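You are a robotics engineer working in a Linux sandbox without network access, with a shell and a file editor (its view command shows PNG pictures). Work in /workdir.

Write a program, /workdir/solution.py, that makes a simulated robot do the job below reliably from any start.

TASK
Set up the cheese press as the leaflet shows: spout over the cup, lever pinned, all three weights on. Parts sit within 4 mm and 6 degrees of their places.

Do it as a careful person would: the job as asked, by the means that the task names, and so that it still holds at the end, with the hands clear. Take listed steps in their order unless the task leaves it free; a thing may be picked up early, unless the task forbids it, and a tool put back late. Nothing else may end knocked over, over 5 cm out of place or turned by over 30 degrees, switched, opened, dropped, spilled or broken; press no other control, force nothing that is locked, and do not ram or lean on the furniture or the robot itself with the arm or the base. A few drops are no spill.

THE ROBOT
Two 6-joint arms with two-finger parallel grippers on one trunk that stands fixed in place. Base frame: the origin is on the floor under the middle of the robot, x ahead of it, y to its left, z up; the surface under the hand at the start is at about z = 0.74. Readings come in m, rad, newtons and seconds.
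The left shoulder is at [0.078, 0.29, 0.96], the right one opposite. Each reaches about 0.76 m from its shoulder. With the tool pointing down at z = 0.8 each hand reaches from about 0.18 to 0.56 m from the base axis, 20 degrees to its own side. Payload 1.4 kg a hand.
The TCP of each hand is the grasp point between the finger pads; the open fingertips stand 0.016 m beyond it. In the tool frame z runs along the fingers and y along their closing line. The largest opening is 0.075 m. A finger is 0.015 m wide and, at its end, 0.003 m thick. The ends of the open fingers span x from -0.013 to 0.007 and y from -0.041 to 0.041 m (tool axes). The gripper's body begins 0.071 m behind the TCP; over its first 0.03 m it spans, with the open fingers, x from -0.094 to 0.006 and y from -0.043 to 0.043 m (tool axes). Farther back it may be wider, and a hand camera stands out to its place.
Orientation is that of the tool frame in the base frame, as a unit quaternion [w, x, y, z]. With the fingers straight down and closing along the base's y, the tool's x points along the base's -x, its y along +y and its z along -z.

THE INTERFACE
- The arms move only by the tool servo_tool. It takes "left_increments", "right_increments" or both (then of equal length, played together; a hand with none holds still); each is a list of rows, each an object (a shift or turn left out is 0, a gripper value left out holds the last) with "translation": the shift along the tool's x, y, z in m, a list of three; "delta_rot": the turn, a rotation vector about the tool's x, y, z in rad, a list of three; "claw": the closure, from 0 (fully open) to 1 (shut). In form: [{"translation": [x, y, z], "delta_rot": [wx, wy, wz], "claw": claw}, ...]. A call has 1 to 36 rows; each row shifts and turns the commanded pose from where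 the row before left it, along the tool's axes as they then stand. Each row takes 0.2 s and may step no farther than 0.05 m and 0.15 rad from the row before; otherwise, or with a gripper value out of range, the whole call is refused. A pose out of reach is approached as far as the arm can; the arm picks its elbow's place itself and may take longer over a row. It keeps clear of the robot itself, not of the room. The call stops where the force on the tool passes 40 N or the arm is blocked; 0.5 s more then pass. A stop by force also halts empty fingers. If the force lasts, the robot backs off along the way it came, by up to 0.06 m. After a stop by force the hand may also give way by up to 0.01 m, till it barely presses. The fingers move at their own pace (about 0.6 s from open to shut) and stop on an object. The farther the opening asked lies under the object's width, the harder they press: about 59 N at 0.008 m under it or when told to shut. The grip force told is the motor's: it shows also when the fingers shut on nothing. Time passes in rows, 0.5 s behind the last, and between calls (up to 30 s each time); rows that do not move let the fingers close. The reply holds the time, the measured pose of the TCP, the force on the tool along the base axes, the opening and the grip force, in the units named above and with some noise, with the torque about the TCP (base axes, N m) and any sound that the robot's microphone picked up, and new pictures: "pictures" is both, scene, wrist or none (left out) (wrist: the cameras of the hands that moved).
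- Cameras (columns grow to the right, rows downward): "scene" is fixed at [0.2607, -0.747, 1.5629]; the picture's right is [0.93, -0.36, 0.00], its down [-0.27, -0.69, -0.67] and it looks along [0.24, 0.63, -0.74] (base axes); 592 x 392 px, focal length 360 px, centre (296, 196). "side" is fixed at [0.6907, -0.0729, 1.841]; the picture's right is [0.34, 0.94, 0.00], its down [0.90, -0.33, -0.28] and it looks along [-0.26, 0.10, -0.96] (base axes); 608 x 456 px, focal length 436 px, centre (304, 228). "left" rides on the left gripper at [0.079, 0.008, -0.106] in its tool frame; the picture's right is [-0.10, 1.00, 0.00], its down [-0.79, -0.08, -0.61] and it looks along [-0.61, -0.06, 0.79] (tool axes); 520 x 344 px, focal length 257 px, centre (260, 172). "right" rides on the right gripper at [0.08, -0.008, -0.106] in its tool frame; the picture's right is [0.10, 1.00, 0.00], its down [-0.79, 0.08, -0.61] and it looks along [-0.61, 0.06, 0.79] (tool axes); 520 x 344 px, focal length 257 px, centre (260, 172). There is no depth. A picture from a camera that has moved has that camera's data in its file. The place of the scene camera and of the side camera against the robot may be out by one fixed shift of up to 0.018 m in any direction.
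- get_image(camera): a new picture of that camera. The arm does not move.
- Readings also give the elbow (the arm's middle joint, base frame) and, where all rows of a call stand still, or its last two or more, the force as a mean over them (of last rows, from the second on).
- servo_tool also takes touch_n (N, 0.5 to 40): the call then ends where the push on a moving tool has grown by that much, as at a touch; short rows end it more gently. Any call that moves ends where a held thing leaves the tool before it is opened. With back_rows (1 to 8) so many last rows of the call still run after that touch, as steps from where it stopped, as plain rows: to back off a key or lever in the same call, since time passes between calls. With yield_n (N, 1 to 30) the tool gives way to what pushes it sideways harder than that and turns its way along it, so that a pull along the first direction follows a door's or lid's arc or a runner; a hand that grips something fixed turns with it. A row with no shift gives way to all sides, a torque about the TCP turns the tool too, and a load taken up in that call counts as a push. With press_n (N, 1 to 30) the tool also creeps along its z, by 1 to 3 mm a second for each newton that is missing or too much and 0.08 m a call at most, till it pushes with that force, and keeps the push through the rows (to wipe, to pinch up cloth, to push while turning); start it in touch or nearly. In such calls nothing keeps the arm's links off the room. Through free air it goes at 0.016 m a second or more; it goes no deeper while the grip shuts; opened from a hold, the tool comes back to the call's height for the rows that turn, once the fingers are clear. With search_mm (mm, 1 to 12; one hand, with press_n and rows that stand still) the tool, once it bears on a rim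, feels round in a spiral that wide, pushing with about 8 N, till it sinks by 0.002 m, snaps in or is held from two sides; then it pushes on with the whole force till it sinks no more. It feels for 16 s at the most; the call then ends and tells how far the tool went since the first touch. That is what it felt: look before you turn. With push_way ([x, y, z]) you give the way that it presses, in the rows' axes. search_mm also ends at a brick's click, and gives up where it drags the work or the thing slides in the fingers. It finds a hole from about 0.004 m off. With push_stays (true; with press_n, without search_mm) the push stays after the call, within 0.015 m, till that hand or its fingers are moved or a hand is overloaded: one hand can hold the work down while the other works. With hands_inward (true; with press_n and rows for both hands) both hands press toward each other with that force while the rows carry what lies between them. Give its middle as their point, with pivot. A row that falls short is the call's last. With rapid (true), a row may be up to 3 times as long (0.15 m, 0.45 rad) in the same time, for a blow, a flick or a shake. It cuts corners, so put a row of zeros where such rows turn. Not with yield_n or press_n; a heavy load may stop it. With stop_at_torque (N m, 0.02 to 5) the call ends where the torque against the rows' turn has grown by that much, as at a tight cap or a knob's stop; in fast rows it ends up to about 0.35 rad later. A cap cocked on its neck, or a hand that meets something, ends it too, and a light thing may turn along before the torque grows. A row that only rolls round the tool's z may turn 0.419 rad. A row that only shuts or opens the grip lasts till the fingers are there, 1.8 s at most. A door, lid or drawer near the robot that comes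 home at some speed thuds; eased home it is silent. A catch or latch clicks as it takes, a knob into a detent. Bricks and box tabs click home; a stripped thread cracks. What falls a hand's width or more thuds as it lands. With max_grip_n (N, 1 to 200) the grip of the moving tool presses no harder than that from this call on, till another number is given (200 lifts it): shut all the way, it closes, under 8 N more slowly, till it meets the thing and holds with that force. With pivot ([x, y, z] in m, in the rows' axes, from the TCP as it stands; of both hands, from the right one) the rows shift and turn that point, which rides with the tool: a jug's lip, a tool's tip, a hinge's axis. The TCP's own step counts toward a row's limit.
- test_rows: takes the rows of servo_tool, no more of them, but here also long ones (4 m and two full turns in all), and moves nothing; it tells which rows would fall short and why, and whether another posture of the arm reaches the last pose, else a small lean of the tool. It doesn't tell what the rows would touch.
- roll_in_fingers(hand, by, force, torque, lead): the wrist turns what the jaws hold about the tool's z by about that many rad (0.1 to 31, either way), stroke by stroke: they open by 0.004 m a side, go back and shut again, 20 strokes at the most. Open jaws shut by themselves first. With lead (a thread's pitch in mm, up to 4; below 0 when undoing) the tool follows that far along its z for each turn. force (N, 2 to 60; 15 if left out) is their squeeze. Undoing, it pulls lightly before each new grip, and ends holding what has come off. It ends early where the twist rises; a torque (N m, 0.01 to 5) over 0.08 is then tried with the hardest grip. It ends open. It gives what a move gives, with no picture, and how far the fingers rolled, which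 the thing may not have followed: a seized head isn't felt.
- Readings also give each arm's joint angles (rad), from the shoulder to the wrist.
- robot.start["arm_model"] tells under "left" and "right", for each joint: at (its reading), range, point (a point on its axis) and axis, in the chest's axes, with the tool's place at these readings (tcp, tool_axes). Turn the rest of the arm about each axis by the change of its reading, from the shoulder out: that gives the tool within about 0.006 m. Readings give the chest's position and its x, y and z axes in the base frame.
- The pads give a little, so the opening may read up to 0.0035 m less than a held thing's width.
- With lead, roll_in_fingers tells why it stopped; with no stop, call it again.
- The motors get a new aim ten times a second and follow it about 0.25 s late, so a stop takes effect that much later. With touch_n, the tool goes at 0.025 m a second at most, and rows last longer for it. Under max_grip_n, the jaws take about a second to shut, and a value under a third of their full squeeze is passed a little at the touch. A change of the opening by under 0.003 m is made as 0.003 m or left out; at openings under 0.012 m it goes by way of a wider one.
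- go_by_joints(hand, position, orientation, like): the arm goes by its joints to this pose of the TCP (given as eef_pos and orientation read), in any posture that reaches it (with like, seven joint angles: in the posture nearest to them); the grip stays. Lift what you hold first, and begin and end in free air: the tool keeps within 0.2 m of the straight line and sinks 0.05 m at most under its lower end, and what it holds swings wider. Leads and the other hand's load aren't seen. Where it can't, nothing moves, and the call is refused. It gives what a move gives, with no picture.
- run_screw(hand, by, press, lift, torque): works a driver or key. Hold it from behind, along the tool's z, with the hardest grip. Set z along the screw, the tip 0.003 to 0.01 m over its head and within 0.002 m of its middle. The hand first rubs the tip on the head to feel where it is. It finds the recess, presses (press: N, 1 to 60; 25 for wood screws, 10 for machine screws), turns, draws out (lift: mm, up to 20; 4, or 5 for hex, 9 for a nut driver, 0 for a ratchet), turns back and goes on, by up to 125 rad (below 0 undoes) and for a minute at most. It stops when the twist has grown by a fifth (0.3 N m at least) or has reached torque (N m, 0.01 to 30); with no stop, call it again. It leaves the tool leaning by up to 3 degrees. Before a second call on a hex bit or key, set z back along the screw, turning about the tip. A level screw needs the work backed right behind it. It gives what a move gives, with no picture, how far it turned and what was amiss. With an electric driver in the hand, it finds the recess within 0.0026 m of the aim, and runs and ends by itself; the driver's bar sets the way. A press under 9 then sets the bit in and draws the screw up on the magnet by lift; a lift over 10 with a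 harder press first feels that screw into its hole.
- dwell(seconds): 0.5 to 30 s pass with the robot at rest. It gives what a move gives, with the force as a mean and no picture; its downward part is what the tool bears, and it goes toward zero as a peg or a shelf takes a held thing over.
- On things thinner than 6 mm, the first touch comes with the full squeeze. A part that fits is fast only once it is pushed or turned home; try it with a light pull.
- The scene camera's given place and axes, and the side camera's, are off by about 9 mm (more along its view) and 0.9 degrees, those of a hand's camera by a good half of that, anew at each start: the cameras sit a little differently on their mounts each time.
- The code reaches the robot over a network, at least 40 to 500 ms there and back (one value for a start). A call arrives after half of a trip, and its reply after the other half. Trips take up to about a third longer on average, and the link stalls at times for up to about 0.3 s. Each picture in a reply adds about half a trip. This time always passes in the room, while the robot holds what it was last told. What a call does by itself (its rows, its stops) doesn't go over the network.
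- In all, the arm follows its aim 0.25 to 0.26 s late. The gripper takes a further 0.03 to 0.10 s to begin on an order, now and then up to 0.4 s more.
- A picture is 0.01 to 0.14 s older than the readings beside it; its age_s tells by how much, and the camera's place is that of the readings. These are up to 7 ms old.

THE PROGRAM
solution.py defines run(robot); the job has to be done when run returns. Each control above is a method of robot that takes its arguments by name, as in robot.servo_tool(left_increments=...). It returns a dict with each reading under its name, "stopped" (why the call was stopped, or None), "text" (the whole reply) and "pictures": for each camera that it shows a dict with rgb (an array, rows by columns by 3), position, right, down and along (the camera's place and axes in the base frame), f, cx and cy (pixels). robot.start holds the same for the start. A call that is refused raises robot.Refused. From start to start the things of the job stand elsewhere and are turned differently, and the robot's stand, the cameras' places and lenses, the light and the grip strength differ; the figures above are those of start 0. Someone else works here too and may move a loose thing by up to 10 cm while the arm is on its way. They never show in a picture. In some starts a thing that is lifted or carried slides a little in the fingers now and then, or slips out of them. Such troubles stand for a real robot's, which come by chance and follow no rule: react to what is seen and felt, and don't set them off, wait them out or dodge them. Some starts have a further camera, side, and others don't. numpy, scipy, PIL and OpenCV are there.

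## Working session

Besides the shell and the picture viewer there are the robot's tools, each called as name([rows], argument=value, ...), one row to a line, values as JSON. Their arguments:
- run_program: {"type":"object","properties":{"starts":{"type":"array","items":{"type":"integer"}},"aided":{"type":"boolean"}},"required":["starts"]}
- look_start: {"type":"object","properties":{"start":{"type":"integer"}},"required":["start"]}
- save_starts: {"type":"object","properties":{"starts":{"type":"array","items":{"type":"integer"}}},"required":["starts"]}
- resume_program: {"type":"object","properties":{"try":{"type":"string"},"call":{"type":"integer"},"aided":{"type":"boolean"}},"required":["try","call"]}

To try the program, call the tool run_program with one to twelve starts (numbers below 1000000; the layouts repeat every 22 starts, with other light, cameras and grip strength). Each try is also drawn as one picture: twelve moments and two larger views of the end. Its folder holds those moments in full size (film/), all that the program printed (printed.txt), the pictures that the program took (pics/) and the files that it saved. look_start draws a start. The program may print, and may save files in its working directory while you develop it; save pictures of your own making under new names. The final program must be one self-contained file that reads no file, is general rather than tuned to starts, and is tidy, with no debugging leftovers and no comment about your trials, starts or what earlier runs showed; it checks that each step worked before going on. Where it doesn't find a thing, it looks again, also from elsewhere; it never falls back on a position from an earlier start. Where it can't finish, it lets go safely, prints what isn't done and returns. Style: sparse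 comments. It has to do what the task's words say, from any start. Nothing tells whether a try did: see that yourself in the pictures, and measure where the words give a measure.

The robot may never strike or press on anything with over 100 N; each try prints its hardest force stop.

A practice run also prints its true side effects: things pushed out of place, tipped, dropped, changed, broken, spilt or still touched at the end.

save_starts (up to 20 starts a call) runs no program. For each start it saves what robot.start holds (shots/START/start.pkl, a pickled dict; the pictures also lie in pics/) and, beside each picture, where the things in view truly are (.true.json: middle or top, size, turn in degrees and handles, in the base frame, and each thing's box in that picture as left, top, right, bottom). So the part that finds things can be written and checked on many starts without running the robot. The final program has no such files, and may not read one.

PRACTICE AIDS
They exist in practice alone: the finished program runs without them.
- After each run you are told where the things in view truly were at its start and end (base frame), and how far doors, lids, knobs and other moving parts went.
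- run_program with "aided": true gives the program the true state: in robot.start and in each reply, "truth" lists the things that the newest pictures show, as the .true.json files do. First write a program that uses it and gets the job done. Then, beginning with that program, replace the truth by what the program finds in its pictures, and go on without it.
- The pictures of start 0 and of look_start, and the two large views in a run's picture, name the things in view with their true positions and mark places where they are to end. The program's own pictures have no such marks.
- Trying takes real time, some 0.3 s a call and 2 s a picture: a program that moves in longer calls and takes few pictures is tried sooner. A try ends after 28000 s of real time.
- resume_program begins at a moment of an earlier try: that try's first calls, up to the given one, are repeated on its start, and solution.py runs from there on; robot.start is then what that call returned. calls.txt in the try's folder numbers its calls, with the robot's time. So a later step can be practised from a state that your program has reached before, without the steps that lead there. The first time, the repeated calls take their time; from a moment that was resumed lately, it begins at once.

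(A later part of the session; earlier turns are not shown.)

```bash
cd /workdir && cat src/c_world.py src/d_body.py src/g_room.py
```

```text
# ----------------------------- one Kalman filter over both arms and all things

def spread(mm, degrees):
    return np.diag(np.r_[np.broadcast_to(mm, 3) * MM, np.broadcast_to(degrees, 3) * DEG] ** 2)


class Frame:
    """A pose that rides on a parent frame; six states hold its error."""

    def __init__(self, world, local, cov, parent=None):
        self.world, self.local, self.parent = world, local, parent
        self.slot = world.reserve(cov)
        world.frames.append(self)

    @property
    def pose(self):
        return self.parent.pose @ self.local if self.parent else self.local

    def sway(self):
        """Twist of this frame for each state of the filter."""
        J = adjoint(inv(self.local)) @ self.parent.sway() if self.parent else np.zeros((6, len(self.world.cov)))
        J[:, self.slot] += np.eye(6)
        return J

    def sway_against(self, other):
        return self.sway() - adjoint(inv(self.pose) @ other.pose) @ other.sway() if other else self.sway()

    def doubt(self, other=None):
        J = self.sway_against(other)
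        return J @ self.world.cov @ J.T

    def correct(self, step):
        self.local = self.local @ nudge(step[self.slot])

    def remap(self, J):
        F = np.eye(J.shape[1])
        F[self.slot] = J
        self.world.cov = F @ self.world.cov @ F.T

    def loosen(self, cov, axes=None):
        """Allows for a motion, given along the axes of another pose."""
        if axes is not None:
            A = adjoint(inv(self.pose) @ axes)
            cov = A @ cov @ A.T
        self.world.cov[self.slot, self.slot] += cov

    def attach(self, parent):
        self.remap(self.sway_against(parent))
        self.local, self.parent = inv(parent.pose) @ self.pose if parent else self.pose, parent

    def reset(self, local, cov, parent=None):
        self.world.cov[self.slot] = self.world.cov[:, self.slot] = 0
        self.world.cov[self.slot, self.slot] = cov
        self.local, self.parent = local, parent


class Thing(Frame):
    def __init__(self, world, name, kind):
        super().__init__(world, EYE, spread(1, 1))
        self.name, self.kind, self.shape = name, kind, SHAPES[kind]
        self.known = self.fitted = self.awkward = False
        self.share, self.votes, self.origin = None, 0.0, None
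        self.turns = rot(1 if kind == 'pin' else 2, np.linspace(0, 2 * math.pi, SYMMETRY.get(kind, 1), endpoint=False))

    @property
    def middle(self):
        return apply(self.pose, self.shape.middle)

    @property
    def holder(self):
        return self.parent if isinstance(self.parent, Arm) else None

    @property
    def reversed(self):
        """Whether the pictures speak for its lying end for end."""
        return self.votes < -8

    def unsettle(self, mm, degrees):
        self.loosen(spread(mm, degrees), pose(self.middle))


LINK_MASSES = [(1, (0, 0, 0.13), 1.3), (2, (0.12, 0, 0.055), 1.0), (3, (0.02, 0, -0.05), 0.85), (6, (-0.04, 0, -0.1), 0.6)]
PLAYING, PLAY = [0, 4], np.array([0.14, 0.09]) * DEG
STIFFNESS = np.array([80, 80, 80, 10, 10, 10])
FRICTION, TURNABOUT = np.array([2, 7, 3.5, 4, 6, 3]) * 1e-3, 0.003
DRIFT = spread(0.85, 0.14)


class Arm(Frame):
    """The true tool frame: joint offsets, backlash, sag, a shifted and leaning foot, and a drifting rest."""

    def __init__(self, world, name, start):
        super().__init__(world, EYE, DRIFT)
        self.name, self.side = name, 1 if name == 'right' else -1
        self.play, self.drag, self.held, self.q = np.zeros(2), np.zeros(6), None, None
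        frames = chain(self.side, np.delete(start[name + '_joint angles'], 2))
        self.foot, self.rest = pose(frames[0][:3, 3]), self.torques(frames)
        self.errors = np.r_[np.zeros(6), PLAY * 0.75, 0.8e-3, 0.4e-3, 4e-3, 0, 0, 0, 0, -0.5 * DEG, 0]
        L = np.diag(np.r_[np.array([0.5, 0.6, 0.9, 3.8, 2.2, 3.8]) * DEG, PLAY / 3, 0.4e-3, 1.2e-3, 3e-3,
                          [6 * MM] * 3, 0.3 * DEG, 0.5 * DEG, 0])
        L[11:14, :6] = -frames[6][:3, :3] @ jacobian(self.side, frames)[:3] @ L[:6, :6]
        self.error_slot = world.reserve(L @ L.T)
        self.read(start)
        self.command, self.lead, self.barred = self.reading, np.zeros(6), []
        self.home = joints_for(self.side, pose((0.29, -0.44 * self.side, 1.03)) @ heading(0, 10))
        picture = start['pictures'][name]
        axes = Rotation.from_matrix(np.c_[picture['right'], picture['down'], picture['along']]).as_matrix()
        mount = inv(chain(self.side, self.q)[6]) @ pose(picture['position'], axes)
        self.camera = Frame(world, mount, spread((3.5, 3.5, 6.5), 0.35), self)
        self.lens = picture['f'], np.array([picture['cx'], picture['cy']]) - 0.5, np.array(picture['rgb'].shape[1::-1])
        logs = np.log(cv2.blur(picture['rgb'], (7, 7))[::4, ::4].reshape(-1, 3) + 4.0)
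        green = logs[:, 1] - np.maximum(logs[:, 0], logs[:, 2] + 0.1)
        self.table = np.median(logs[green > np.percentile(green, 85)], 0).astype(np.float32)

    def read(self, reply, passed=()):
        q = np.delete(reply[self.name + '_joint angles'], 2)
        frames = chain(self.side, q)
        w, x, y, z = reply[self.name + '_orientation']
        told = pose(reply[self.name + '_eef_pos'], Rotation.from_quat([x, y, z, w]).as_matrix())
        trust = np.array([3.5] * 3 + [0.7] * 3)
        J = jacobian(self.side, frames) * trust[:, None]
        q = q + np.linalg.solve(J.T @ J + np.eye(6), J.T @ (trust * twist_of(inv(frames[6]) @ told)))
        for step in np.diff(passed, axis=0):
            self.drag = np.clip(self.drag + step / FRICTION, -1, 1)
        if self.q is not None:
            self.travel([np.where(np.abs(p - q) > 0.012, p, np.nan) for p in passed] + [q])
        self.q, self.width = q, reply[self.name + '_width']
        self.reading = chain(self.side, q)[6]
        self.refresh()

    def travel(self, path):
        last, length = self.q, 0.0
        for q in path:
            q = np.where(np.isnan(q), last, q)
            self.play = np.clip(self.play - (q - last)[PLAYING] / PLAY, -1, 1)
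            last, length = q, length + norm(q - last)
        keep = math.exp(-length / 1.5)
        self.local = nudge(keep * twist_of(self.local))
        self.world.cov[self.slot] *= keep
        self.world.cov[:, self.slot] *= keep
        self.loosen((1 - keep ** 2) * DRIFT + spread(0.12, 0.03))

    def load(self, frames):
        """The torques that bear the held thing."""
        if not self.held:
            return np.zeros(6)
        return twisting(self.side, frames, 9.81 * MASS[self.held.kind] * UP, apply(self.held.local, self.held.shape.centre))

    def torques(self, frames):
        """Gravity's torque on the three joints that bear most of it."""
        own = sum(twisting(self.side, frames, -9.81 * mass * UP, at, link) for link, at, mass in LINK_MASSES)
        return (own - self.load(frames))[1:4]

    def aim(self, q, force=np.zeros(3), point=np.zeros(3)):
        """The poses to command so that the soft joints come to the postures q, bear the load and push with a force."""
        frames, drags = chain(self.side, q), [self.drag]
        for step in np.diff(np.vstack([self.q, q]), axis=0):
            drags.append(np.clip(drags[-1] + step / TURNABOUT, -1, 1))
        torques = self.load(frames) + twisting(self.side, frames, force, point)
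        return chain(self.side, q + torques / STIFFNESS + FRICTION * np.reshape(drags[1:], q.shape))[6]

    def refresh(self):
        self.gains = np.eye(6, 11)
        self.gains[PLAYING, [6, 7]] = self.play
        self.gains[[1, 2, 3], [8, 9, 10]] = self.torques(chain(self.side, self.q)) - self.rest
        self.offset = self.gains @ self.errors[:11]
        self.lean = self.foot @ nudge(self.errors[11:]) @ inv(self.foot)
        self.links = self.frames(self.q)
        self.tool = self.links[6] @ self.local

    def frames(self, q):
        return [self.lean @ T for T in chain(self.side, q + self.offset)]

    def solve(self, T):
        """Joint readings at which the tool truly stands at T."""
        return joints_for(self.side, inv(self.lean) @ T @ inv(self.local)) - self.offset

    @property
    def emptied(self):
        return self.width < max(self.gripped - 6 * MM, self.gripped / 2)

    @property
    def parked(self):
        return np.abs(self.q - self.home).max() < 0.1

    @property
    def pose(self):
        return self.tool

    def sway(self):
        J = super().sway()
        J[:, self.error_slot] = np.c_[jacobian(self.side, self.links) @ self.gains, adjoint(inv(self.tool) @ self.foot)]
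        return J

    def correct(self, step):
        super().correct(step)
        self.errors = self.errors + step[self.error_slot]
        self.refresh()


MASS = {'cup': 0.02, 'pan': 0.08, 'mold': 0.14, 'follower': 0.05, 'post': 0.09, 'bar': 0.09, 'plunger': 0.02,
        'lever': 0.05, 'pin': 0.04, 'spindle': 0.04, 'weight': 0.2}
SYMMETRY = {'cup': 24, 'mold': 24, 'follower': 24, 'post': 2, 'bar': 2, 'plunger': 2, 'pin': 6, 'spindle': 24, 'weight': 24}
NAMES = ['base', 'leaflet', 'bar', 'mold', 'pan', 'follower', 'lever', 'rack', 'post', 'cup', 'weight 1', 'weight 2',
         'weight 3', 'plunger', 'spindle', 'pin']  # in the order of searching: what a thing may be mistaken for comes first


class World:
    def __init__(self, start):
        self.cov, self.frames = np.zeros((0, 0)), []
        self.left, self.right = self.arms = [Arm(self, name, start) for name in ('left', 'right')]
        self.things = {name: Thing(self, name, name.split()[0]) for name in NAMES}
        self.base = self.things['base']
        self.random, self.top = np.random.default_rng(0), None

    def reserve(self, cov):
        n = len(self.cov)
        self.cov = np.pad(self.cov, (0, len(cov)))
        self.cov[n:, n:] = cov
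        return slice(n, len(self.cov))

    def known(self):
        return [thing for thing in self.things.values() if thing.known]

    def other(self, arm):
        return self.left if arm is self.right else self.right

    def learn(self, frame, other, information, gradient):
        """Takes in a measurement of the frame's twist against another frame, or against the room."""
        def relative():
            return inv(other.pose) @ frame.pose if other else frame.pose

        before, total = relative(), np.zeros(len(self.cov))
        for _ in range(4):
            J = frame.sway_against(other)
            across = self.cov @ J.T
            gain = across @ np.linalg.inv(np.eye(6) + information @ J @ across)
            step = gain @ (gradient - information @ (twist_of(inv(before) @ relative()) - J @ total)) - total
            total += step
            for each in self.frames:
                each.correct(step)
            if np.abs(step).max() < 0.004:
                break
        self.cov = self.cov - gain @ information @ across.T
        self.cov = (self.cov + self.cov.T) / 2

    def assume(self, frame, other, T, cov):
        """Takes in that the frame stands at the pose T, as nearly as cov says in its own axes."""
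        information = np.linalg.inv(cov)
        self.learn(frame, other, information, information @ twist_of(inv(frame.pose) @ T))


# ------------------------------------------- the robot's own room, as spheres

def beads(a, b, radius, n):
    return np.c_[np.linspace(a, b, n), np.full(n, radius)] * MM


FINGER = Shape(Block([(7, 0, 15), (-8, 0, 13.5), (7, 2, 14), (8, 6.3, -15), (8, 0, -15), (-28, 0, -15)], BLACK),
               Block([(8, 6.3, -15), (8, 0, -15), (-28, 0, -15), (9.5, 19.5, -51), (9.5, 19.5, -71), (9.5, 0, -71),
                      (-66, 0, -71), (-66, 19.5, -71)], BLACK), box((-94, 9), (-36, 20), (-95, -70), BLACK))
FINGER_OUTLINE = np.array([(-40, 0, -35), (-7.9, 0, 13.2), (5.2, 0, 14.7), (6.9, 2.1, 13.4), (8, 6.3, -15.1),
                           (9.7, 19.5, -51.1)]) * MM
FINGER_BEADS = np.concatenate([beads((front - r, r, z), (back + r, r, z), r, n) for z, r, front, back, n in [
    (14.5, 1.5, 6, -11, 5), (10.5, 2, 7.5, -13, 5), (5.5, 2.5, 7.5, -14, 5), (0, 3, 7.5, -18, 5), (-6, 4, 8, -23, 5),
    (-13, 5, 8, -29, 5), (-22, 6.5, 9, -36, 5), (-32, 8, 9, -45, 5), (-44, 10.5, 10, -56, 4), (-58, 13, 10, -80, 5),
    (-78, 12, 10, -96, 5)]])
HAND_BEADS = np.concatenate([beads((-10, y, -86), (-78, y, -86), 21, 4) for y in (-28, 0, 28)] + [
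    beads((-44, 0, -112), (-44, 0, -166), 42, 3), beads((10, 0, -122), (55, 0, -116), 15, 3),
    beads((82, -7, -109), (82, 7, -109), 19, 2)])
ARM_BEADS = [(1, beads((0, 0, 60), (0, 0, 264), 46, 5)), (2, beads((20, 0, 50), (245, 0, 60), 42, 6)),
             (3, beads((0, 0, -10), (35, 0, -74), 44, 3))]
SHELF = Shape(box((-110, 160), 435, (785, 880), DARK), rod(45, (0, 1700), DARK, shift(-40)))
HAND = np.r_[FINGER_BEADS, FINGER_BEADS * [1, -1, 1, 1], HAND_BEADS]
SPREADING = np.outer(np.repeat((0.5, -0.5, 0), (len(FINGER_BEADS), len(FINGER_BEADS), len(HAND_BEADS))), (0, 1, 0))
RADII = np.concatenate([b[:, 3] for _, b in ARM_BEADS] + [HAND[:, 3]])
LINKS, WIDEST = len(RADII) - len(HAND), 0.075
GIRTH = RADII + 0.016 * (np.arange(len(RADII)) < LINKS)  # as the robot's guard has the arms


def hand_beads(T, width):
    return apply(T, HAND[:, :3] + np.multiply.outer(width, SPREADING))


def body_beads(frames, width):
    """Centres of the spheres of a whole arm; those of the links come first."""
    return np.concatenate([apply(frames[link], b[:, :3]) for link, b in ARM_BEADS] + [hand_beads(frames[6], width)], -2)


def finger_poses(T, width):
    return [T @ np.diag([1.0, side, 1, 1]) @ pose((0, width / 2, 0)) for side in (1, -1)]



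# -------------------------------------------------- keeping clear of things

FAR, WALL, CRUISE = 0.035, 0.65, TABLE + 0.215
PACE = np.array([1.3, 1.2, 1.0, 0.7, 0.7, 0.5])
RISES = pose(np.array([(0, 0, 40), (-20, 0, 30), (0, 20, 30), (0, -20, 30)]) * MM)


def gaps_to(shape, T, P, radii, far=FAR):
    """The least room between a shape at the pose T and each row of spheres."""
    off = P - apply(T, shape.middle)
    gaps = np.sqrt(np.einsum('...i,...i', off, off)) - shape.radius - radii
    near = gaps < far
    if near.any():
        Q, radii = apply(inv(T), P[near]), np.broadcast_to(radii, near.shape)[near]
        boxed = np.maximum.reduce(list((np.abs(Q - shape.middle) + shape.low - shape.middle).T))
        closer = boxed - radii < far
        boxed[closer] = shape.distance(Q[closer])
        gaps[near] = boxed - radii
    return gaps.min(-1)


def gaps_between(P, radii, others, other_radii):
    """The least room between each row of spheres and one set of other spheres."""
    gaps = np.full(P.shape[:-1], FAR)
    radii = np.broadcast_to(radii, gaps.shape)
    low, high = others.min(0) - 0.16, others.max(0) + 0.16
    near = np.flatnonzero(((P > low) & (P < high)).all(-1))
    for part in np.array_split(near, 1 + len(near) // 10000):
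        apart = cdist(P.reshape(-1, 3)[part], others) - other_radii
        gaps.flat[part] = apart.min(1) - radii.flat[part]
    return gaps.min(-1)


class Room:
    """What one arm has to keep clear of; beside is a posture in which to imagine the other arm."""

    def __init__(self, arm, without=(), beside=None):
        world, other, self.arm = arm.world, arm.world.other(arm), arm
        skipped = [*without, arm.held, None if beside is None else other.held]
        things = [t for t in world.things.values() if (t.known or t is world.base) and t not in skipped]
        self.shapes = [(t.shape, t.pose) for t in things] + [(SHELF, EYE)]
        self.beads = body_beads(other.links if beside is None else other.frames(beside), other.width)

    def gaps(self, P, radii):
        above = (P[..., 2] - radii).min(-1) - TABLE
        gaps = [np.minimum(3 * above + MM, above + 8 * MM), WALL - (np.abs(P[..., 1]) + radii).max(-1)]
        gaps += [gaps_to(shape, T, P, radii) for shape, T in self.shapes]
        return np.minimum.reduce(gaps + [gaps_between(P, radii, self.beads, np.maximum(GIRTH, RADII + 6 * MM))])

    def allowed(self, Q, width):
        """The room that the robot's own guard leaves; it goes by the readings."""
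        shelf = gaps_to(SHELF, EYE, hand_beads(chain(self.arm.side, Q)[6], width), HAND[:, 3]) - 9 * MM
        return np.minimum.reduce([shelf] + [0.1 * norm((Q - q) * PACE, axis=1) - 4 * MM for q in self.arm.barred])

    def clearance(self, Q, width=None, loaded=False, least=0.0):
        """The least room at each posture; none where the posture has no more than the least slack."""
        gaps, valid = np.full(Q.shape[:-1], -1.0), slack(Q) > least
        width = np.broadcast_to(self.arm.width if width is None else width, valid.shape).ravel()
        held, index = self.arm.held, np.flatnonzero(valid)
        for part in np.array_split(index, 1 + len(index) // 600) if len(index) else ():
            frames = self.arm.frames(Q.reshape(-1, 6)[part])
            P = body_beads(frames, width[part])
            room = [self.gaps(P, RADII), self.allowed(Q.reshape(-1, 6)[part], width[part]),
                    gaps_between(P[:, :LINKS], GIRTH[:LINKS], self.beads, GIRTH)]
            if loaded and held:
                T = frames[6] @ held.local
                room += [self.gaps(apply(T, held.shape.probes), MM),
                         gaps_to(held.shape, EYE, apply(inv(T), P[:, :LINKS]), RADII[:LINKS])]
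            gaps.flat[part] = np.minimum.reduce(room)
        return gaps


def lowest(arm, Q):
    """The height of the lowest point of the hand and of what it holds."""
    T = arm.frames(Q)[6]
    z = (hand_beads(T, arm.width)[..., 2] - HAND[:, 3]).min(-1)
    return np.minimum(z, apply(T @ arm.held.local, arm.held.shape.probes)[..., 2].min(-1)) if arm.held else z


class Router:
    """Finds a free way for an arm to a posture."""

    def __init__(self, arm, goal, width, margin):
        self.arm, self.width, self.margin, self.room = arm, width, margin, Room(arm)
        self.ends = np.array([arm.q, goal])
        self.least = min(0, slack(self.ends).min() - 0.01)
        self.given = self.room.clearance(self.ends, width, True, self.least)

    def spare(self, Q, margin):
        """How much more room there is than is needed; near the ends, as much as they have will do."""
        away = norm((Q[:, None] - self.ends) * PACE, axis=2)
        needed = np.minimum((self.given - 1.5 * MM + 0.06 * away).min(1), margin)
        return self.room.clearance(Q, self.width, True, self.least) - needed

    def tightest(self, a, b, margin):
        Q = np.linspace(a, b, 3 + int(norm((b - a) * PACE) / 0.03))
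        spare = self.spare(Q, margin)
        return spare.min(), Q[spare.argmin()]

    def clear(self, a, b, margin=None):
        return self.tightest(a, b, margin or self.margin)[0] > 0

    def stairs(self, q):
        """Postures that lead up from q, straight where that is free."""
        arm, stairs = self.arm, [q]
        while q is not None and lowest(arm, q) < CRUISE and len(stairs) < 9:
            steps = arm.solve(RISES @ arm.frames(q)[6] @ arm.local)
            if slack(steps[0]) < 0.08:
                steps[0] = q - [0, 0.08, 0, 0, 0, 0]
            q = next((step for step in steps if self.clear(q, step)), None)
            stairs += [q] * (q is not None)
        return stairs

    def connect(self, up, down, nodes, toll, margin):
        """The cheapest way from one flight of stairs to the other; toll is what a step costs at each height."""
        nodes, last = nodes[slack(nodes) > 0.1], len(up) + len(down) - 1
        nodes = np.r_[up, down[::-1], nodes[self.spare(nodes, margin) > 3 * MM][:400]]
        tolls, length = toll(lowest(self.arm, nodes)), cdist(nodes * PACE, nodes * PACE) + 1e-9
        cost, sure = (0.05 + length + length ** 2) * (tolls + tolls[:, None]), np.zeros(length.shape, bool)
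        for k in range(last):
            sure[k + 1, k] = sure[k, k + 1] = k + 1 != len(up)
        for _ in range(60):
            before, way = dijkstra(cost, indices=0, return_predecessors=True)[1], [last]
            while way[-1] > 0:
                way.append(before[way[-1]])
            if way[-1] < 0:
                return None
            for a, b in zip(way, way[1:]):
                spare, q = (1, None) if sure[a, b] else self.tightest(nodes[a], nodes[b], margin)
                sure[a, b] = sure[b, a] = spare > 0
                if spare <= 0:
                    off = (((nodes - q) * PACE) ** 2).sum(1)
                    along = (off[:, None] - off + length ** 2) / (2 * length)
                    t = np.clip(along, 0, length)
                    cost[~sure & (off[:, None] - 2 * t * along + t * t < (0.02 + min(-2.5 * spare, 0.12)) ** 2)] = np.inf
            if sure[way[:-1], way[1:]].all():
                return self.straightened(list(nodes[way[::-1]]), toll, margin)

    def straightened(self, way, toll, margin):
        def price(*stops):
            Q = np.concatenate([np.linspace(a, b, 8) for a, b in zip(stops, stops[1:])])
            return norm(np.diff(Q, axis=0) * PACE, axis=1) @ toll(lowest(self.arm, Q[1:]))

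        for k in range(len(way) - 2, 0, -1):
            a, via, b = way[k - 1:k + 2]
            if price(a, b) < 1.1 * price(a, via, b) and self.clear(a, b, margin):
                del way[k]
        return way[1:]

    def route(self):
        """Postures to pass, or None. The hand goes over everything, but keeps a load low where all is known."""
        arm, world, (start, goal), way, n = self.arm, self.arm.world, self.ends, None, 800
        A, B = arm.frames(self.ends)[6]
        if norm(A[:3, 3] - B[:3, 3]) < 0.08 and turn_of(inv(A) @ B) < 0.7 and self.clear(start, goal):
            return [goal]
        up, down, random = self.stairs(start), self.stairs(goal), world.random
        if arm.held and len(world.known()) == len(NAMES):
            T = arm.frames(start + random.uniform(-0.1, 1.1, (n, 1)).clip(0, 1) * (goal - start))[6]
            T[:, :2, 3] += random.normal(0, 0.09, (n, 2))
            T[:, 2, 3] += TABLE + 0.035 + 0.24 * random.random(n) ** 1.7 - lowest(arm, arm.solve(T))
            nodes = arm.solve(T[world.top.beyond(T[:, :3, 3]) < -0.05])
            way = self.connect(up, down, nodes, lambda z: 1 + ((z - TABLE) / 0.07) ** 2, 0.024)
        if not way and self.clear(up[-1], down[-1]):
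            way = up[1:] + down[::-1]
        if not way:
            nodes = up[-1] + random.uniform(-0.4, 1.4, (n, 1)).clip(0, 1) * (down[-1] - up[-1])
            nodes += random.normal(0, 0.55, (n, 6)) * random.random((n, 1)) ** 0.7
            way = self.connect(up, down, nodes, lambda z: 0.5 + np.clip((CRUISE - z) / 0.06, 0, 3), self.margin)
        return way


def route(arm, goal, width):
    return Router(arm, goal, width, 0.016).route() or Router(arm, goal, width, 0.008).route()
```

```bash
cd /workdir && cat src/f_search.py; sed -n 322,356p src/j_job.py
```

```text
# ----------------------------------------------------------- finding things

LIKENESS = np.array([
    # green pale red brass black white blue dark hidden
    [1, 0, 0, 0, 0, 0, 0, 0, 0],
    [-2.5, 1, -0.1, 0.3, -0.4, 0.2, -0.4, 0.2, 0],
    [-2.5, 0.15, 1, 0, -0.3, -0.4, -0.4, 0.8, 0],
    [-1.2, 0.1, 0, 1.3, -0.3, -0.2, -0.4, 0.2, 0],
    [-2.5, -0.3, -0.4, -0.4, 1, 0, 0, -0.1, 0],
    [-2.5, 0.5, -0.4, -0.2, 0.1, 1, -0.4, -0.2, 0],
    [-2.0, 0.6, -0.4, -0.4, 0.3, 0.7, 1.8, -0.1, 0],
    [-2.5, 0.2, 0.7, -0.1, 0.2, -0.4, -0.4, 1, 0],
    [1, 1, 1, 1, 1, 1, 1, 1, 0],
    [-0.8, 0.2, -0.4, -0.2, 0.5, 1.4, -0.4, -0.2, 0]], np.float32)
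LOOKALIKES = {'lever': [shift(z=10) @ rot(2, a) @ rot(0, b) @ shift(z=-10) for a, b in grid((0, math.pi), (0, HALF))],
              'post': [shift(z=z) @ rot(0, a) @ rot(2, b) for z, a in ((0, 0), (182, math.pi)) for b in (0, HALF)],
              'plunger': [EYE, rot(2, HALF)], 'rack': [EYE, rot(2, math.pi)]}


class Top:
    """The outline of as much of the table as has been seen."""

    def __init__(self, views, earlier=None):
        P = [earlier.corners] if earlier else [[(0.35, 0), (0.4, 0), (0.35, 0.05)]]
        for view in views:
            ground = view.ground(4 * np.argwhere(view.green()[::4, ::4]))
            P.append(ground[norm(ground - view.pose[:2, 3], axis=1) < 0.9])
        P = np.concatenate(P)
        outline = cv2.convexHull(P[P[:, 0] > 0.12].astype(np.float32))
        hull = ConvexHull(cv2.approxPolyDP(outline, 0.003, True)[:, 0])
        self.corners, self.sides = hull.points[hull.vertices], hull.equations

    def beyond(self, P):
        return (P[..., :2] @ self.sides[:, :2].T + self.sides[:, 2]).max(-1)


@functools.lru_cache(None)
def resting_poses(shape):
    """The ways in which a shape can lie on a flat top."""
    if shape is SHAPES['pin']:
        return shape.upright @ rot(1, np.arange(6) * 60 * DEG)
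    points = shape.edges[:, 0]
    hull, poses = ConvexHull(points), []
    for corners, (*normal, offset) in zip(points[hull.simplices], hull.equations):
        shares = np.linalg.lstsq((corners - shape.centre).T, normal, rcond=None)[0]
        if shares.min() > -1e-6 and all(T[2, :3] @ normal > -0.99 for T in poses):
            poses.append(pose(-offset * UP, Rotation.align_vectors([-UP], [normal])[0].as_matrix()))
    return np.array(poses)


class Clues:
    """The colours in some pictures that neither the robot nor the known things account for."""

    def __init__(self, views, thing):
        self.views, self.thing, self.shape, self.random = views, thing, thing.shape, thing.world.random
        self.tints, self.rays, self.top = sorted(set(thing.shape.tints)), [], Top(views, thing.world.top)
        self.leaflet = thing.world.things['leaflet']
        main = np.bincount(thing.shape.tints).argmax()
        self.maps = [self.paint(view, thing, main) for view in views]
        self.rays = np.concatenate(self.rays)

    def paint(self, view, thing, main):
        def cover(solid, T):
            C = apply(inv(view.pose) @ T, solid.rows[:, 0])
            uv, mask = view.pixels(C[C[:, 2] > 0.02]) / 2, np.zeros_like(labels)
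            if len(uv) > 2:
                cv2.fillConvexPoly(mask, cv2.convexHull(uv.round().astype(np.int32)), 1)
            return cv2.dilate(mask, None) > 0

        plain, screens = view.labels()[::2, ::2], view.screens(thing)
        labels, pixels = plain.copy(), np.argwhere(np.isin(plain, (PALE, RED, DARK, BLACK)))
        labels[tuple(pixels[self.top.beyond(view.ground(2 * pixels)) > -0.004].T)] = HIDDEN
        if thing.kind == 'post' and self.leaflet.known:
            screens = [screen for screen in screens if screen[0] is not self.leaflet.shape]
            paper = cover(self.leaflet.shape.solids[0], self.leaflet.pose)
            labels[paper] = np.where(plain == WHITE, GREEN, plain)[paper]
        for shape, T, _ in screens:
            for solid in shape.solids:
                alike = (LIKENESS[solid.tint] > 0.1) | (shape in (FINGER, SHELF))
                labels[cover(solid, T) & alike[labels]] = HIDDEN
        C = apply(inv(view.pose), view.beads)
        for (u, v), r in zip(view.pixels(C[C[:, 2] > 0.05]) / 2, (view.f * RADII / C[:, 2])[C[:, 2] > 0.05]):
            cv2.circle(labels, (int(u), int(v)), int(0.6 * r), HIDDEN, -1)
        D = view.rays(2 * np.argwhere(LIKENESS[main][labels] > 0.75))
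        self.rays.append(np.stack(np.broadcast_arrays(view.pose[:3, 3], D), 1)[D[:, 2] < -0.1])
        maps = cv2.GaussianBlur(LIKENESS[[GREEN, HIDDEN] + self.tints].T[labels], (0, 0), 0.7)
        return np.pad(maps, ((1, 1), (1, 1), (0, 0)))

    def hints(self, cells):
        """How much of the thing's colour is seen at each place, from 0 to 1."""
        eye, D = np.moveaxis(self.rays[::1 + len(self.rays) // 3000], 1, 0)
        spots = eye + D * (TABLE + 0.015 - eye[:, 2:]) / D[:, 2:]
        counts = np.sqrt((cdist(cells, spots) < 0.03).sum(1))
        return counts / (counts.max() + 1)

    def merit(self, T, n=40, m=40, skin=None):
        """How well the colours fit each of the poses, at n points inside and m around."""
        P = apply(T, np.r_[self.shape.skin[:n] if skin is None else skin, self.shape.halo[:m]]).astype(np.float32)
        layer = 2 + np.searchsorted(self.tints, self.shape.tints[:n])
        total, seen, free = 0, 1.0, P[:, n:, 2] < TABLE
        for view, maps in zip(self.views, self.maps):
            C = apply(inv(view.pose).astype(np.float32), P)
            u, v = np.moveaxis(np.clip(view.pixels(C) / 2 + 1.5, 0, view.size // 2 + 1).astype(int), -1, 0)
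            total = total + maps[v[:, :n], u[:, :n], layer].mean(1)
            seen = seen + maps[v[:, :n], u[:, :n], 1].mean(1)
            free = np.maximum(free, maps[v[:, n:], u[:, n:], 0])
        sunk = (np.minimum(P[:, :n, 2] - TABLE, clearances(self.thing, P[:, :n, None], 0)) < -2 * MM).mean(1)
        sunk += 0.3 * (self.top.beyond(P[:, :8]) > 0.02).mean(1)
        return total / seen * (1 + 1 / len(self.views)) + 0.6 * free.mean(1) - 3 * sunk

    def varied(self, T, merit, toll):
        """Orders poses by merit, less a toll for each better one at the same place."""
        cell = np.round(apply(T, self.shape.middle[None])[:, 0, :2] / 0.05) @ [100, 1]
        order = np.lexsort((-merit, cell))
        rank = np.arange(len(T)) - np.searchsorted(cell[order], cell[order])
        return order[np.argsort(toll * rank - merit[order])]

    def possible(self, T, near):
        middle = apply(T, self.shape.middle[None])[:, 0]
        possible = (self.top.beyond(middle) < 0) & (near is None or norm(middle - near, axis=1) < 0.25)
        if self.leaflet.known:
            x, y, _ = apply(inv(self.leaflet.pose), middle).T
            possible &= ((y < -0.01) | (np.abs(x) > 0.21)) & (middle[:, 0] < 0.8)
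        return possible

    def guesses(self, attitudes, height, free, near):
        """Poses that fit the colours; free, from 0 to 1, is how far they may stray from the attitudes and the height."""
        n, random = 50000, self.random
        if not len(self.rays):
            return []
        T = rot(2, random.uniform(0, 2 * math.pi, n)) @ attitudes[random.integers(len(attitudes), size=n)]
        if free:
            T = nudge(np.c_[np.zeros((n, 3)), random.normal(0, 0.7 * free, (n, 3)) * random.random((n, 1)) ** 2]) @ T
            T[:, 2, 3] += height + 0.06 * free * random.random(n) ** 1.5 - apply(T, self.shape.skin[:20])[..., 2].min(1)
        T[:, 2, 3] += TABLE
        point = apply(T, self.shape.skin[random.integers(len(self.shape.skin), size=n), None])[:, 0]
        eye, D = np.moveaxis(self.rays[random.integers(len(self.rays), size=n)], 1, 0)
        T[:, :3, 3] += eye + D * ((point[:, 2] - eye[:, 2]) / D[:, 2])[:, None] - point
        T = T[self.possible(T, near)]
        T = T[self.varied(T, random.random(len(T)), 0.005)[:16000 if self.shape.radius > 0.06 or free else 4000]]
        if not len(T):
            return []
        T = T[self.varied(T, self.merit(T, 7, 1), 0.01)[:1500]]
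        merit = self.merit(T, 25, 15)
        axes = np.array([1, 1, free] + [1.2 / self.shape.radius * a for a in (free, free, 1)])
        wide = max(10, self.shape.radius / MM / 5)
        for size in np.geomspace(wide, 1.3, 11 if free else 7):
            keep = 60 if size > 9 else 30 if size > 4 else 12
            T = T[self.varied(T, merit, 0.06)[:keep]]
            twists = random.standard_normal((500 // keep, len(T), 6)) * axes * size * MM
            twists[0] = 0
            about = pose(apply(T, self.shape.middle[None])[:, 0])
            T = about @ nudge(twists.reshape(-1, 6)).reshape(-1, len(T), 4, 4) @ inv(about) @ T
            merit = (self.merit(T.reshape(-1, 4, 4)) + self.possible(T.reshape(-1, 4, 4), near) - 1).reshape(T.shape[:2])
            T, merit = T[merit.argmax(0), np.arange(T.shape[1])], merit.max(0)
        if self.shape is SHAPES['pan']:
            turned = T[:, None] @ rot(2, np.arange(0, 360, 6) * DEG)
            spout = grid((-6, 0, 6), (-70, -80, -88, -96), (7,)) * MM
            T = turned[np.arange(len(T)), self.merit(turned.reshape(-1, 4, 4), 12, 1, spout).reshape(len(T), -1).argmax(1)]
            merit = self.merit(T)
        best = []
        for i in np.argsort(-merit):
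            marks = apply(T[i], self.shape.skin[:30])
            if all(np.abs(self.shape.distance(apply(inv(B), marks))).max() > 6 * MM for B in best):
                best.append(T[i])
        return best[:3]


def fit(views, thing, T, cov, most=200):
    """Lays a thing's edges onto those in several pictures; gives the pose and the share of edges found."""
    for doubt in (cov, cov / 4):
        sights = [v.sight(thing.shape, T, v.screens(thing), most) for v in views]
        sights = [s for s in sorted(sights, key=lambda s: -s.weight.sum())[:4] if s.weight.sum() > 25]
        if not sights:
            return T, 0.0
        views, doubt = [s.eye for s in sights], about_middle(thing.shape, T, doubt)
        z = align(sights, doubt, anneal(sights, doubt, thing.world.random, 1500))[0]
        T = T @ nudge(z)
    slip = about_middle(thing.shape, T, spread(1.3, 0.4))
    shares = [align([s], slip, z, z)[3] for s in sights]
    return T, np.average(shares, weights=[s.weight.sum() ** 0.5 for s in sights])


def fit_roughly(view, thing, T):
    """The same for each quarter turn, with a camera that may be askew by some degrees."""
    ray = np.r_[unit(apply(T, thing.shape.middle) - view.pose[:3, 3]), 0, 0, 0]
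    cov = spread(12, 4) + np.outer(ray, ray) * 0.02 ** 2
    fits = [fit([view], thing, turned, cov) for turned in T @ rot(2, np.arange(4) * HALF)]
    fits.append(fit([view], thing, max(fits, key=lambda f: f[1])[0], cov))
    return max(fits, key=lambda f: f[1])


def clearances(thing, P, far=0.035):
    """The room between each row of points and the other known things."""
    gaps = [gaps_to(t.shape, t.pose, P, 0, far) for t in thing.world.known() if t is not thing]
    return np.minimum.reduce(gaps + [np.full(P.shape[:-2], far)])


def settled(shape, T):
    """The nearest pose in which a shape rests on the table, how far it sinks to get there and how far it tips."""
    rests = resting_poses(shape)
    rest, at = rests[np.argmax(rests[:, 2, :3] @ T[2, :3])], apply(T, shape.centre)
    sink, lean = at[2] - TABLE - apply(rest, shape.centre)[2], np.cross(T[:3, :3] @ rest[2, :3], UP)
    return pose(at - sink * UP) @ nudge(np.r_[0, 0, 0, lean]) @ pose(-at) @ T, abs(sink), norm(lean)


Find = namedtuple('Find', 'merit share pose')


def find(views, thing, near=None, roughly=False):
    """Looks for a thing in pictures, anywhere on the table; tells whether it was found."""
    shape, clues, found = thing.shape, Clues(views, thing), []
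    rests, turn = resting_poses(shape), min(10, 0.35 / shape.radius)
    over = pose(shape.middle) @ rot(1 if thing.kind == 'pan' else 0, math.pi) @ pose(-shape.middle)

    def judge(T, cov, most=200):
        T, share = fit_roughly(views[0], thing, T) if roughly else fit(views, thing, T, cov, most)
        if free and clearances(thing, apply(T, shape.probes)) > 6 * MM:
            T, share = fit(views, thing, settled(shape, T)[0], spread((6, 6, 0.7), (0.3, 0.3, turn)), most)
        toppled = T[2, 2] < 0.5 and thing.kind in ('cup', 'pan', 'mold', 'follower')
        return Find(share + 0.5 * clues.merit(T[None], 150, 150)[0] - 0.04 * min(stage, 2) - 0.1 * toppled, share, T)

    def best(finds):
        return max(finds, key=lambda f: f.merit, default=Find(0, 0, EYE))

    fallen = [(rests, 0, 0), (rests, 0.017, 0.12), (rests, 0, 1), (rests, 0, 1)]
    for stage, (attitudes, height, free) in enumerate([(shape.upright[None], 0, 0)] + fallen * (thing.kind in MASS)):
        cov = spread(4, turn) if free else spread((4, 4, 0.7), (0.3, 0.3, turn))
        found.append(best(judge(T, cov) for T in clues.guesses(attitudes, height, free, near)))
        if thing.kind in LOOKALIKES and found[-1].merit > 0.3:
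            found[-1] = best(judge(found[-1].pose @ S, cov * (1.5 if free else 0.15), 700) for S in LOOKALIKES[thing.kind])
        if found[-1].pose[2, 2] < -0.9:
            found.append(judge(found[-1].pose @ over, cov))
        if best(found).merit > (1.25 if thing.kind == 'spindle' else 1.0):
            break
    merit, share, T = best(found)
    if merit < max(0.88, 1.38 - share) or share < (0.7 if roughly else 0.4):
        return False
    if thing.kind in ('bar', 'lever', 'weight') and T[2, 2] < -0.2:
        T = T @ over
    if roughly:
        camera = views[0].arm.camera
        thing.reset(inv(camera.pose) @ T, about_middle(shape, T, spread(3, 0.7)), camera)
        thing.attach(None)
    else:
        thing.reset(T, about_middle(shape, T, spread(2, min(3, 0.12 / shape.radius))))
    thing.known, thing.fitted, thing.share, thing.votes = True, False, share, 0.0
    lay_down(thing, 12 if roughly else 1)
    return True


def lay_down(thing, leeway=1):
    """Takes in that a thing rests on the table, where it nearly seems to."""
    T, sink, lean = settled(thing.shape, thing.pose)
    if sink < 3 * MM * leeway and lean < min(0.06, 3 * MM / thing.shape.radius) * leeway:
        A = adjoint(inv(thing.pose) @ pose(apply(thing.pose, thing.shape.centre)))
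        thing.world.assume(thing, None, T, A @ spread((500, 500, 0.3), (0.1, 0.1, 90)) @ A.T)
            self.let_go(giver, giver.berth, T)

    def hold(self, arm, thing, berth):
        """Takes in that the thing is now centred between this hand's fingers."""
        thing.attach(arm)
        thing.local = thing.local @ berth.grip @ inv(berth.held)
        thing.loosen(spread((1, 2.5, 1), (2.5, 2, 2.5)), arm.tool)
        A = adjoint(berth.held)
        slack_y = 1.5 if berth.width < 6 * MM else 0.4
        cov = A @ spread((8, slack_y, 8), (3 * slack_y, 20, 3 * slack_y)) @ A.T
        self.world.assume(thing, arm, arm.tool @ inv(berth.held), cov)
        arm.held, arm.gripped, arm.berth, thing.fitted = thing, arm.width, berth, False

    def let_go(self, arm, berth, T):
        """Opens the fingers and draws them back from a thing at the pose T."""
        self.grip(arm, berth.opening, max_grip_n=200)
        self.glide(arm, pose(T[:3, :3] @ berth.way * STANDOFF) @ arm.tool)

    def watch_load(self, arm, *others, free=True):
        """Tells whether the held thing is seen; if it hangs free, it may have slipped far."""
        thing = arm.held
        if arm.emptied:
            raise Trouble('it has slipped out')
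        seen = thing in self.look(arm, thing, self.world.base, *others)
        return free and thing.share < GOOD_SHARE and regain(self.views[-1], thing) or seen

    def check_load(self, arm):
        """Makes sure how the held thing sits; if need be, the other hand comes to look."""
        thing, other = arm.held, self.world.other(arm)
        self.watch_load(arm)
        if thing.share < GOOD_SHARE and self.face(other, [thing]):
            self.look(other, thing)
            if thing.share < GOOD_SHARE:
                regain(self.views[-1], thing)
            self.park(other)
```

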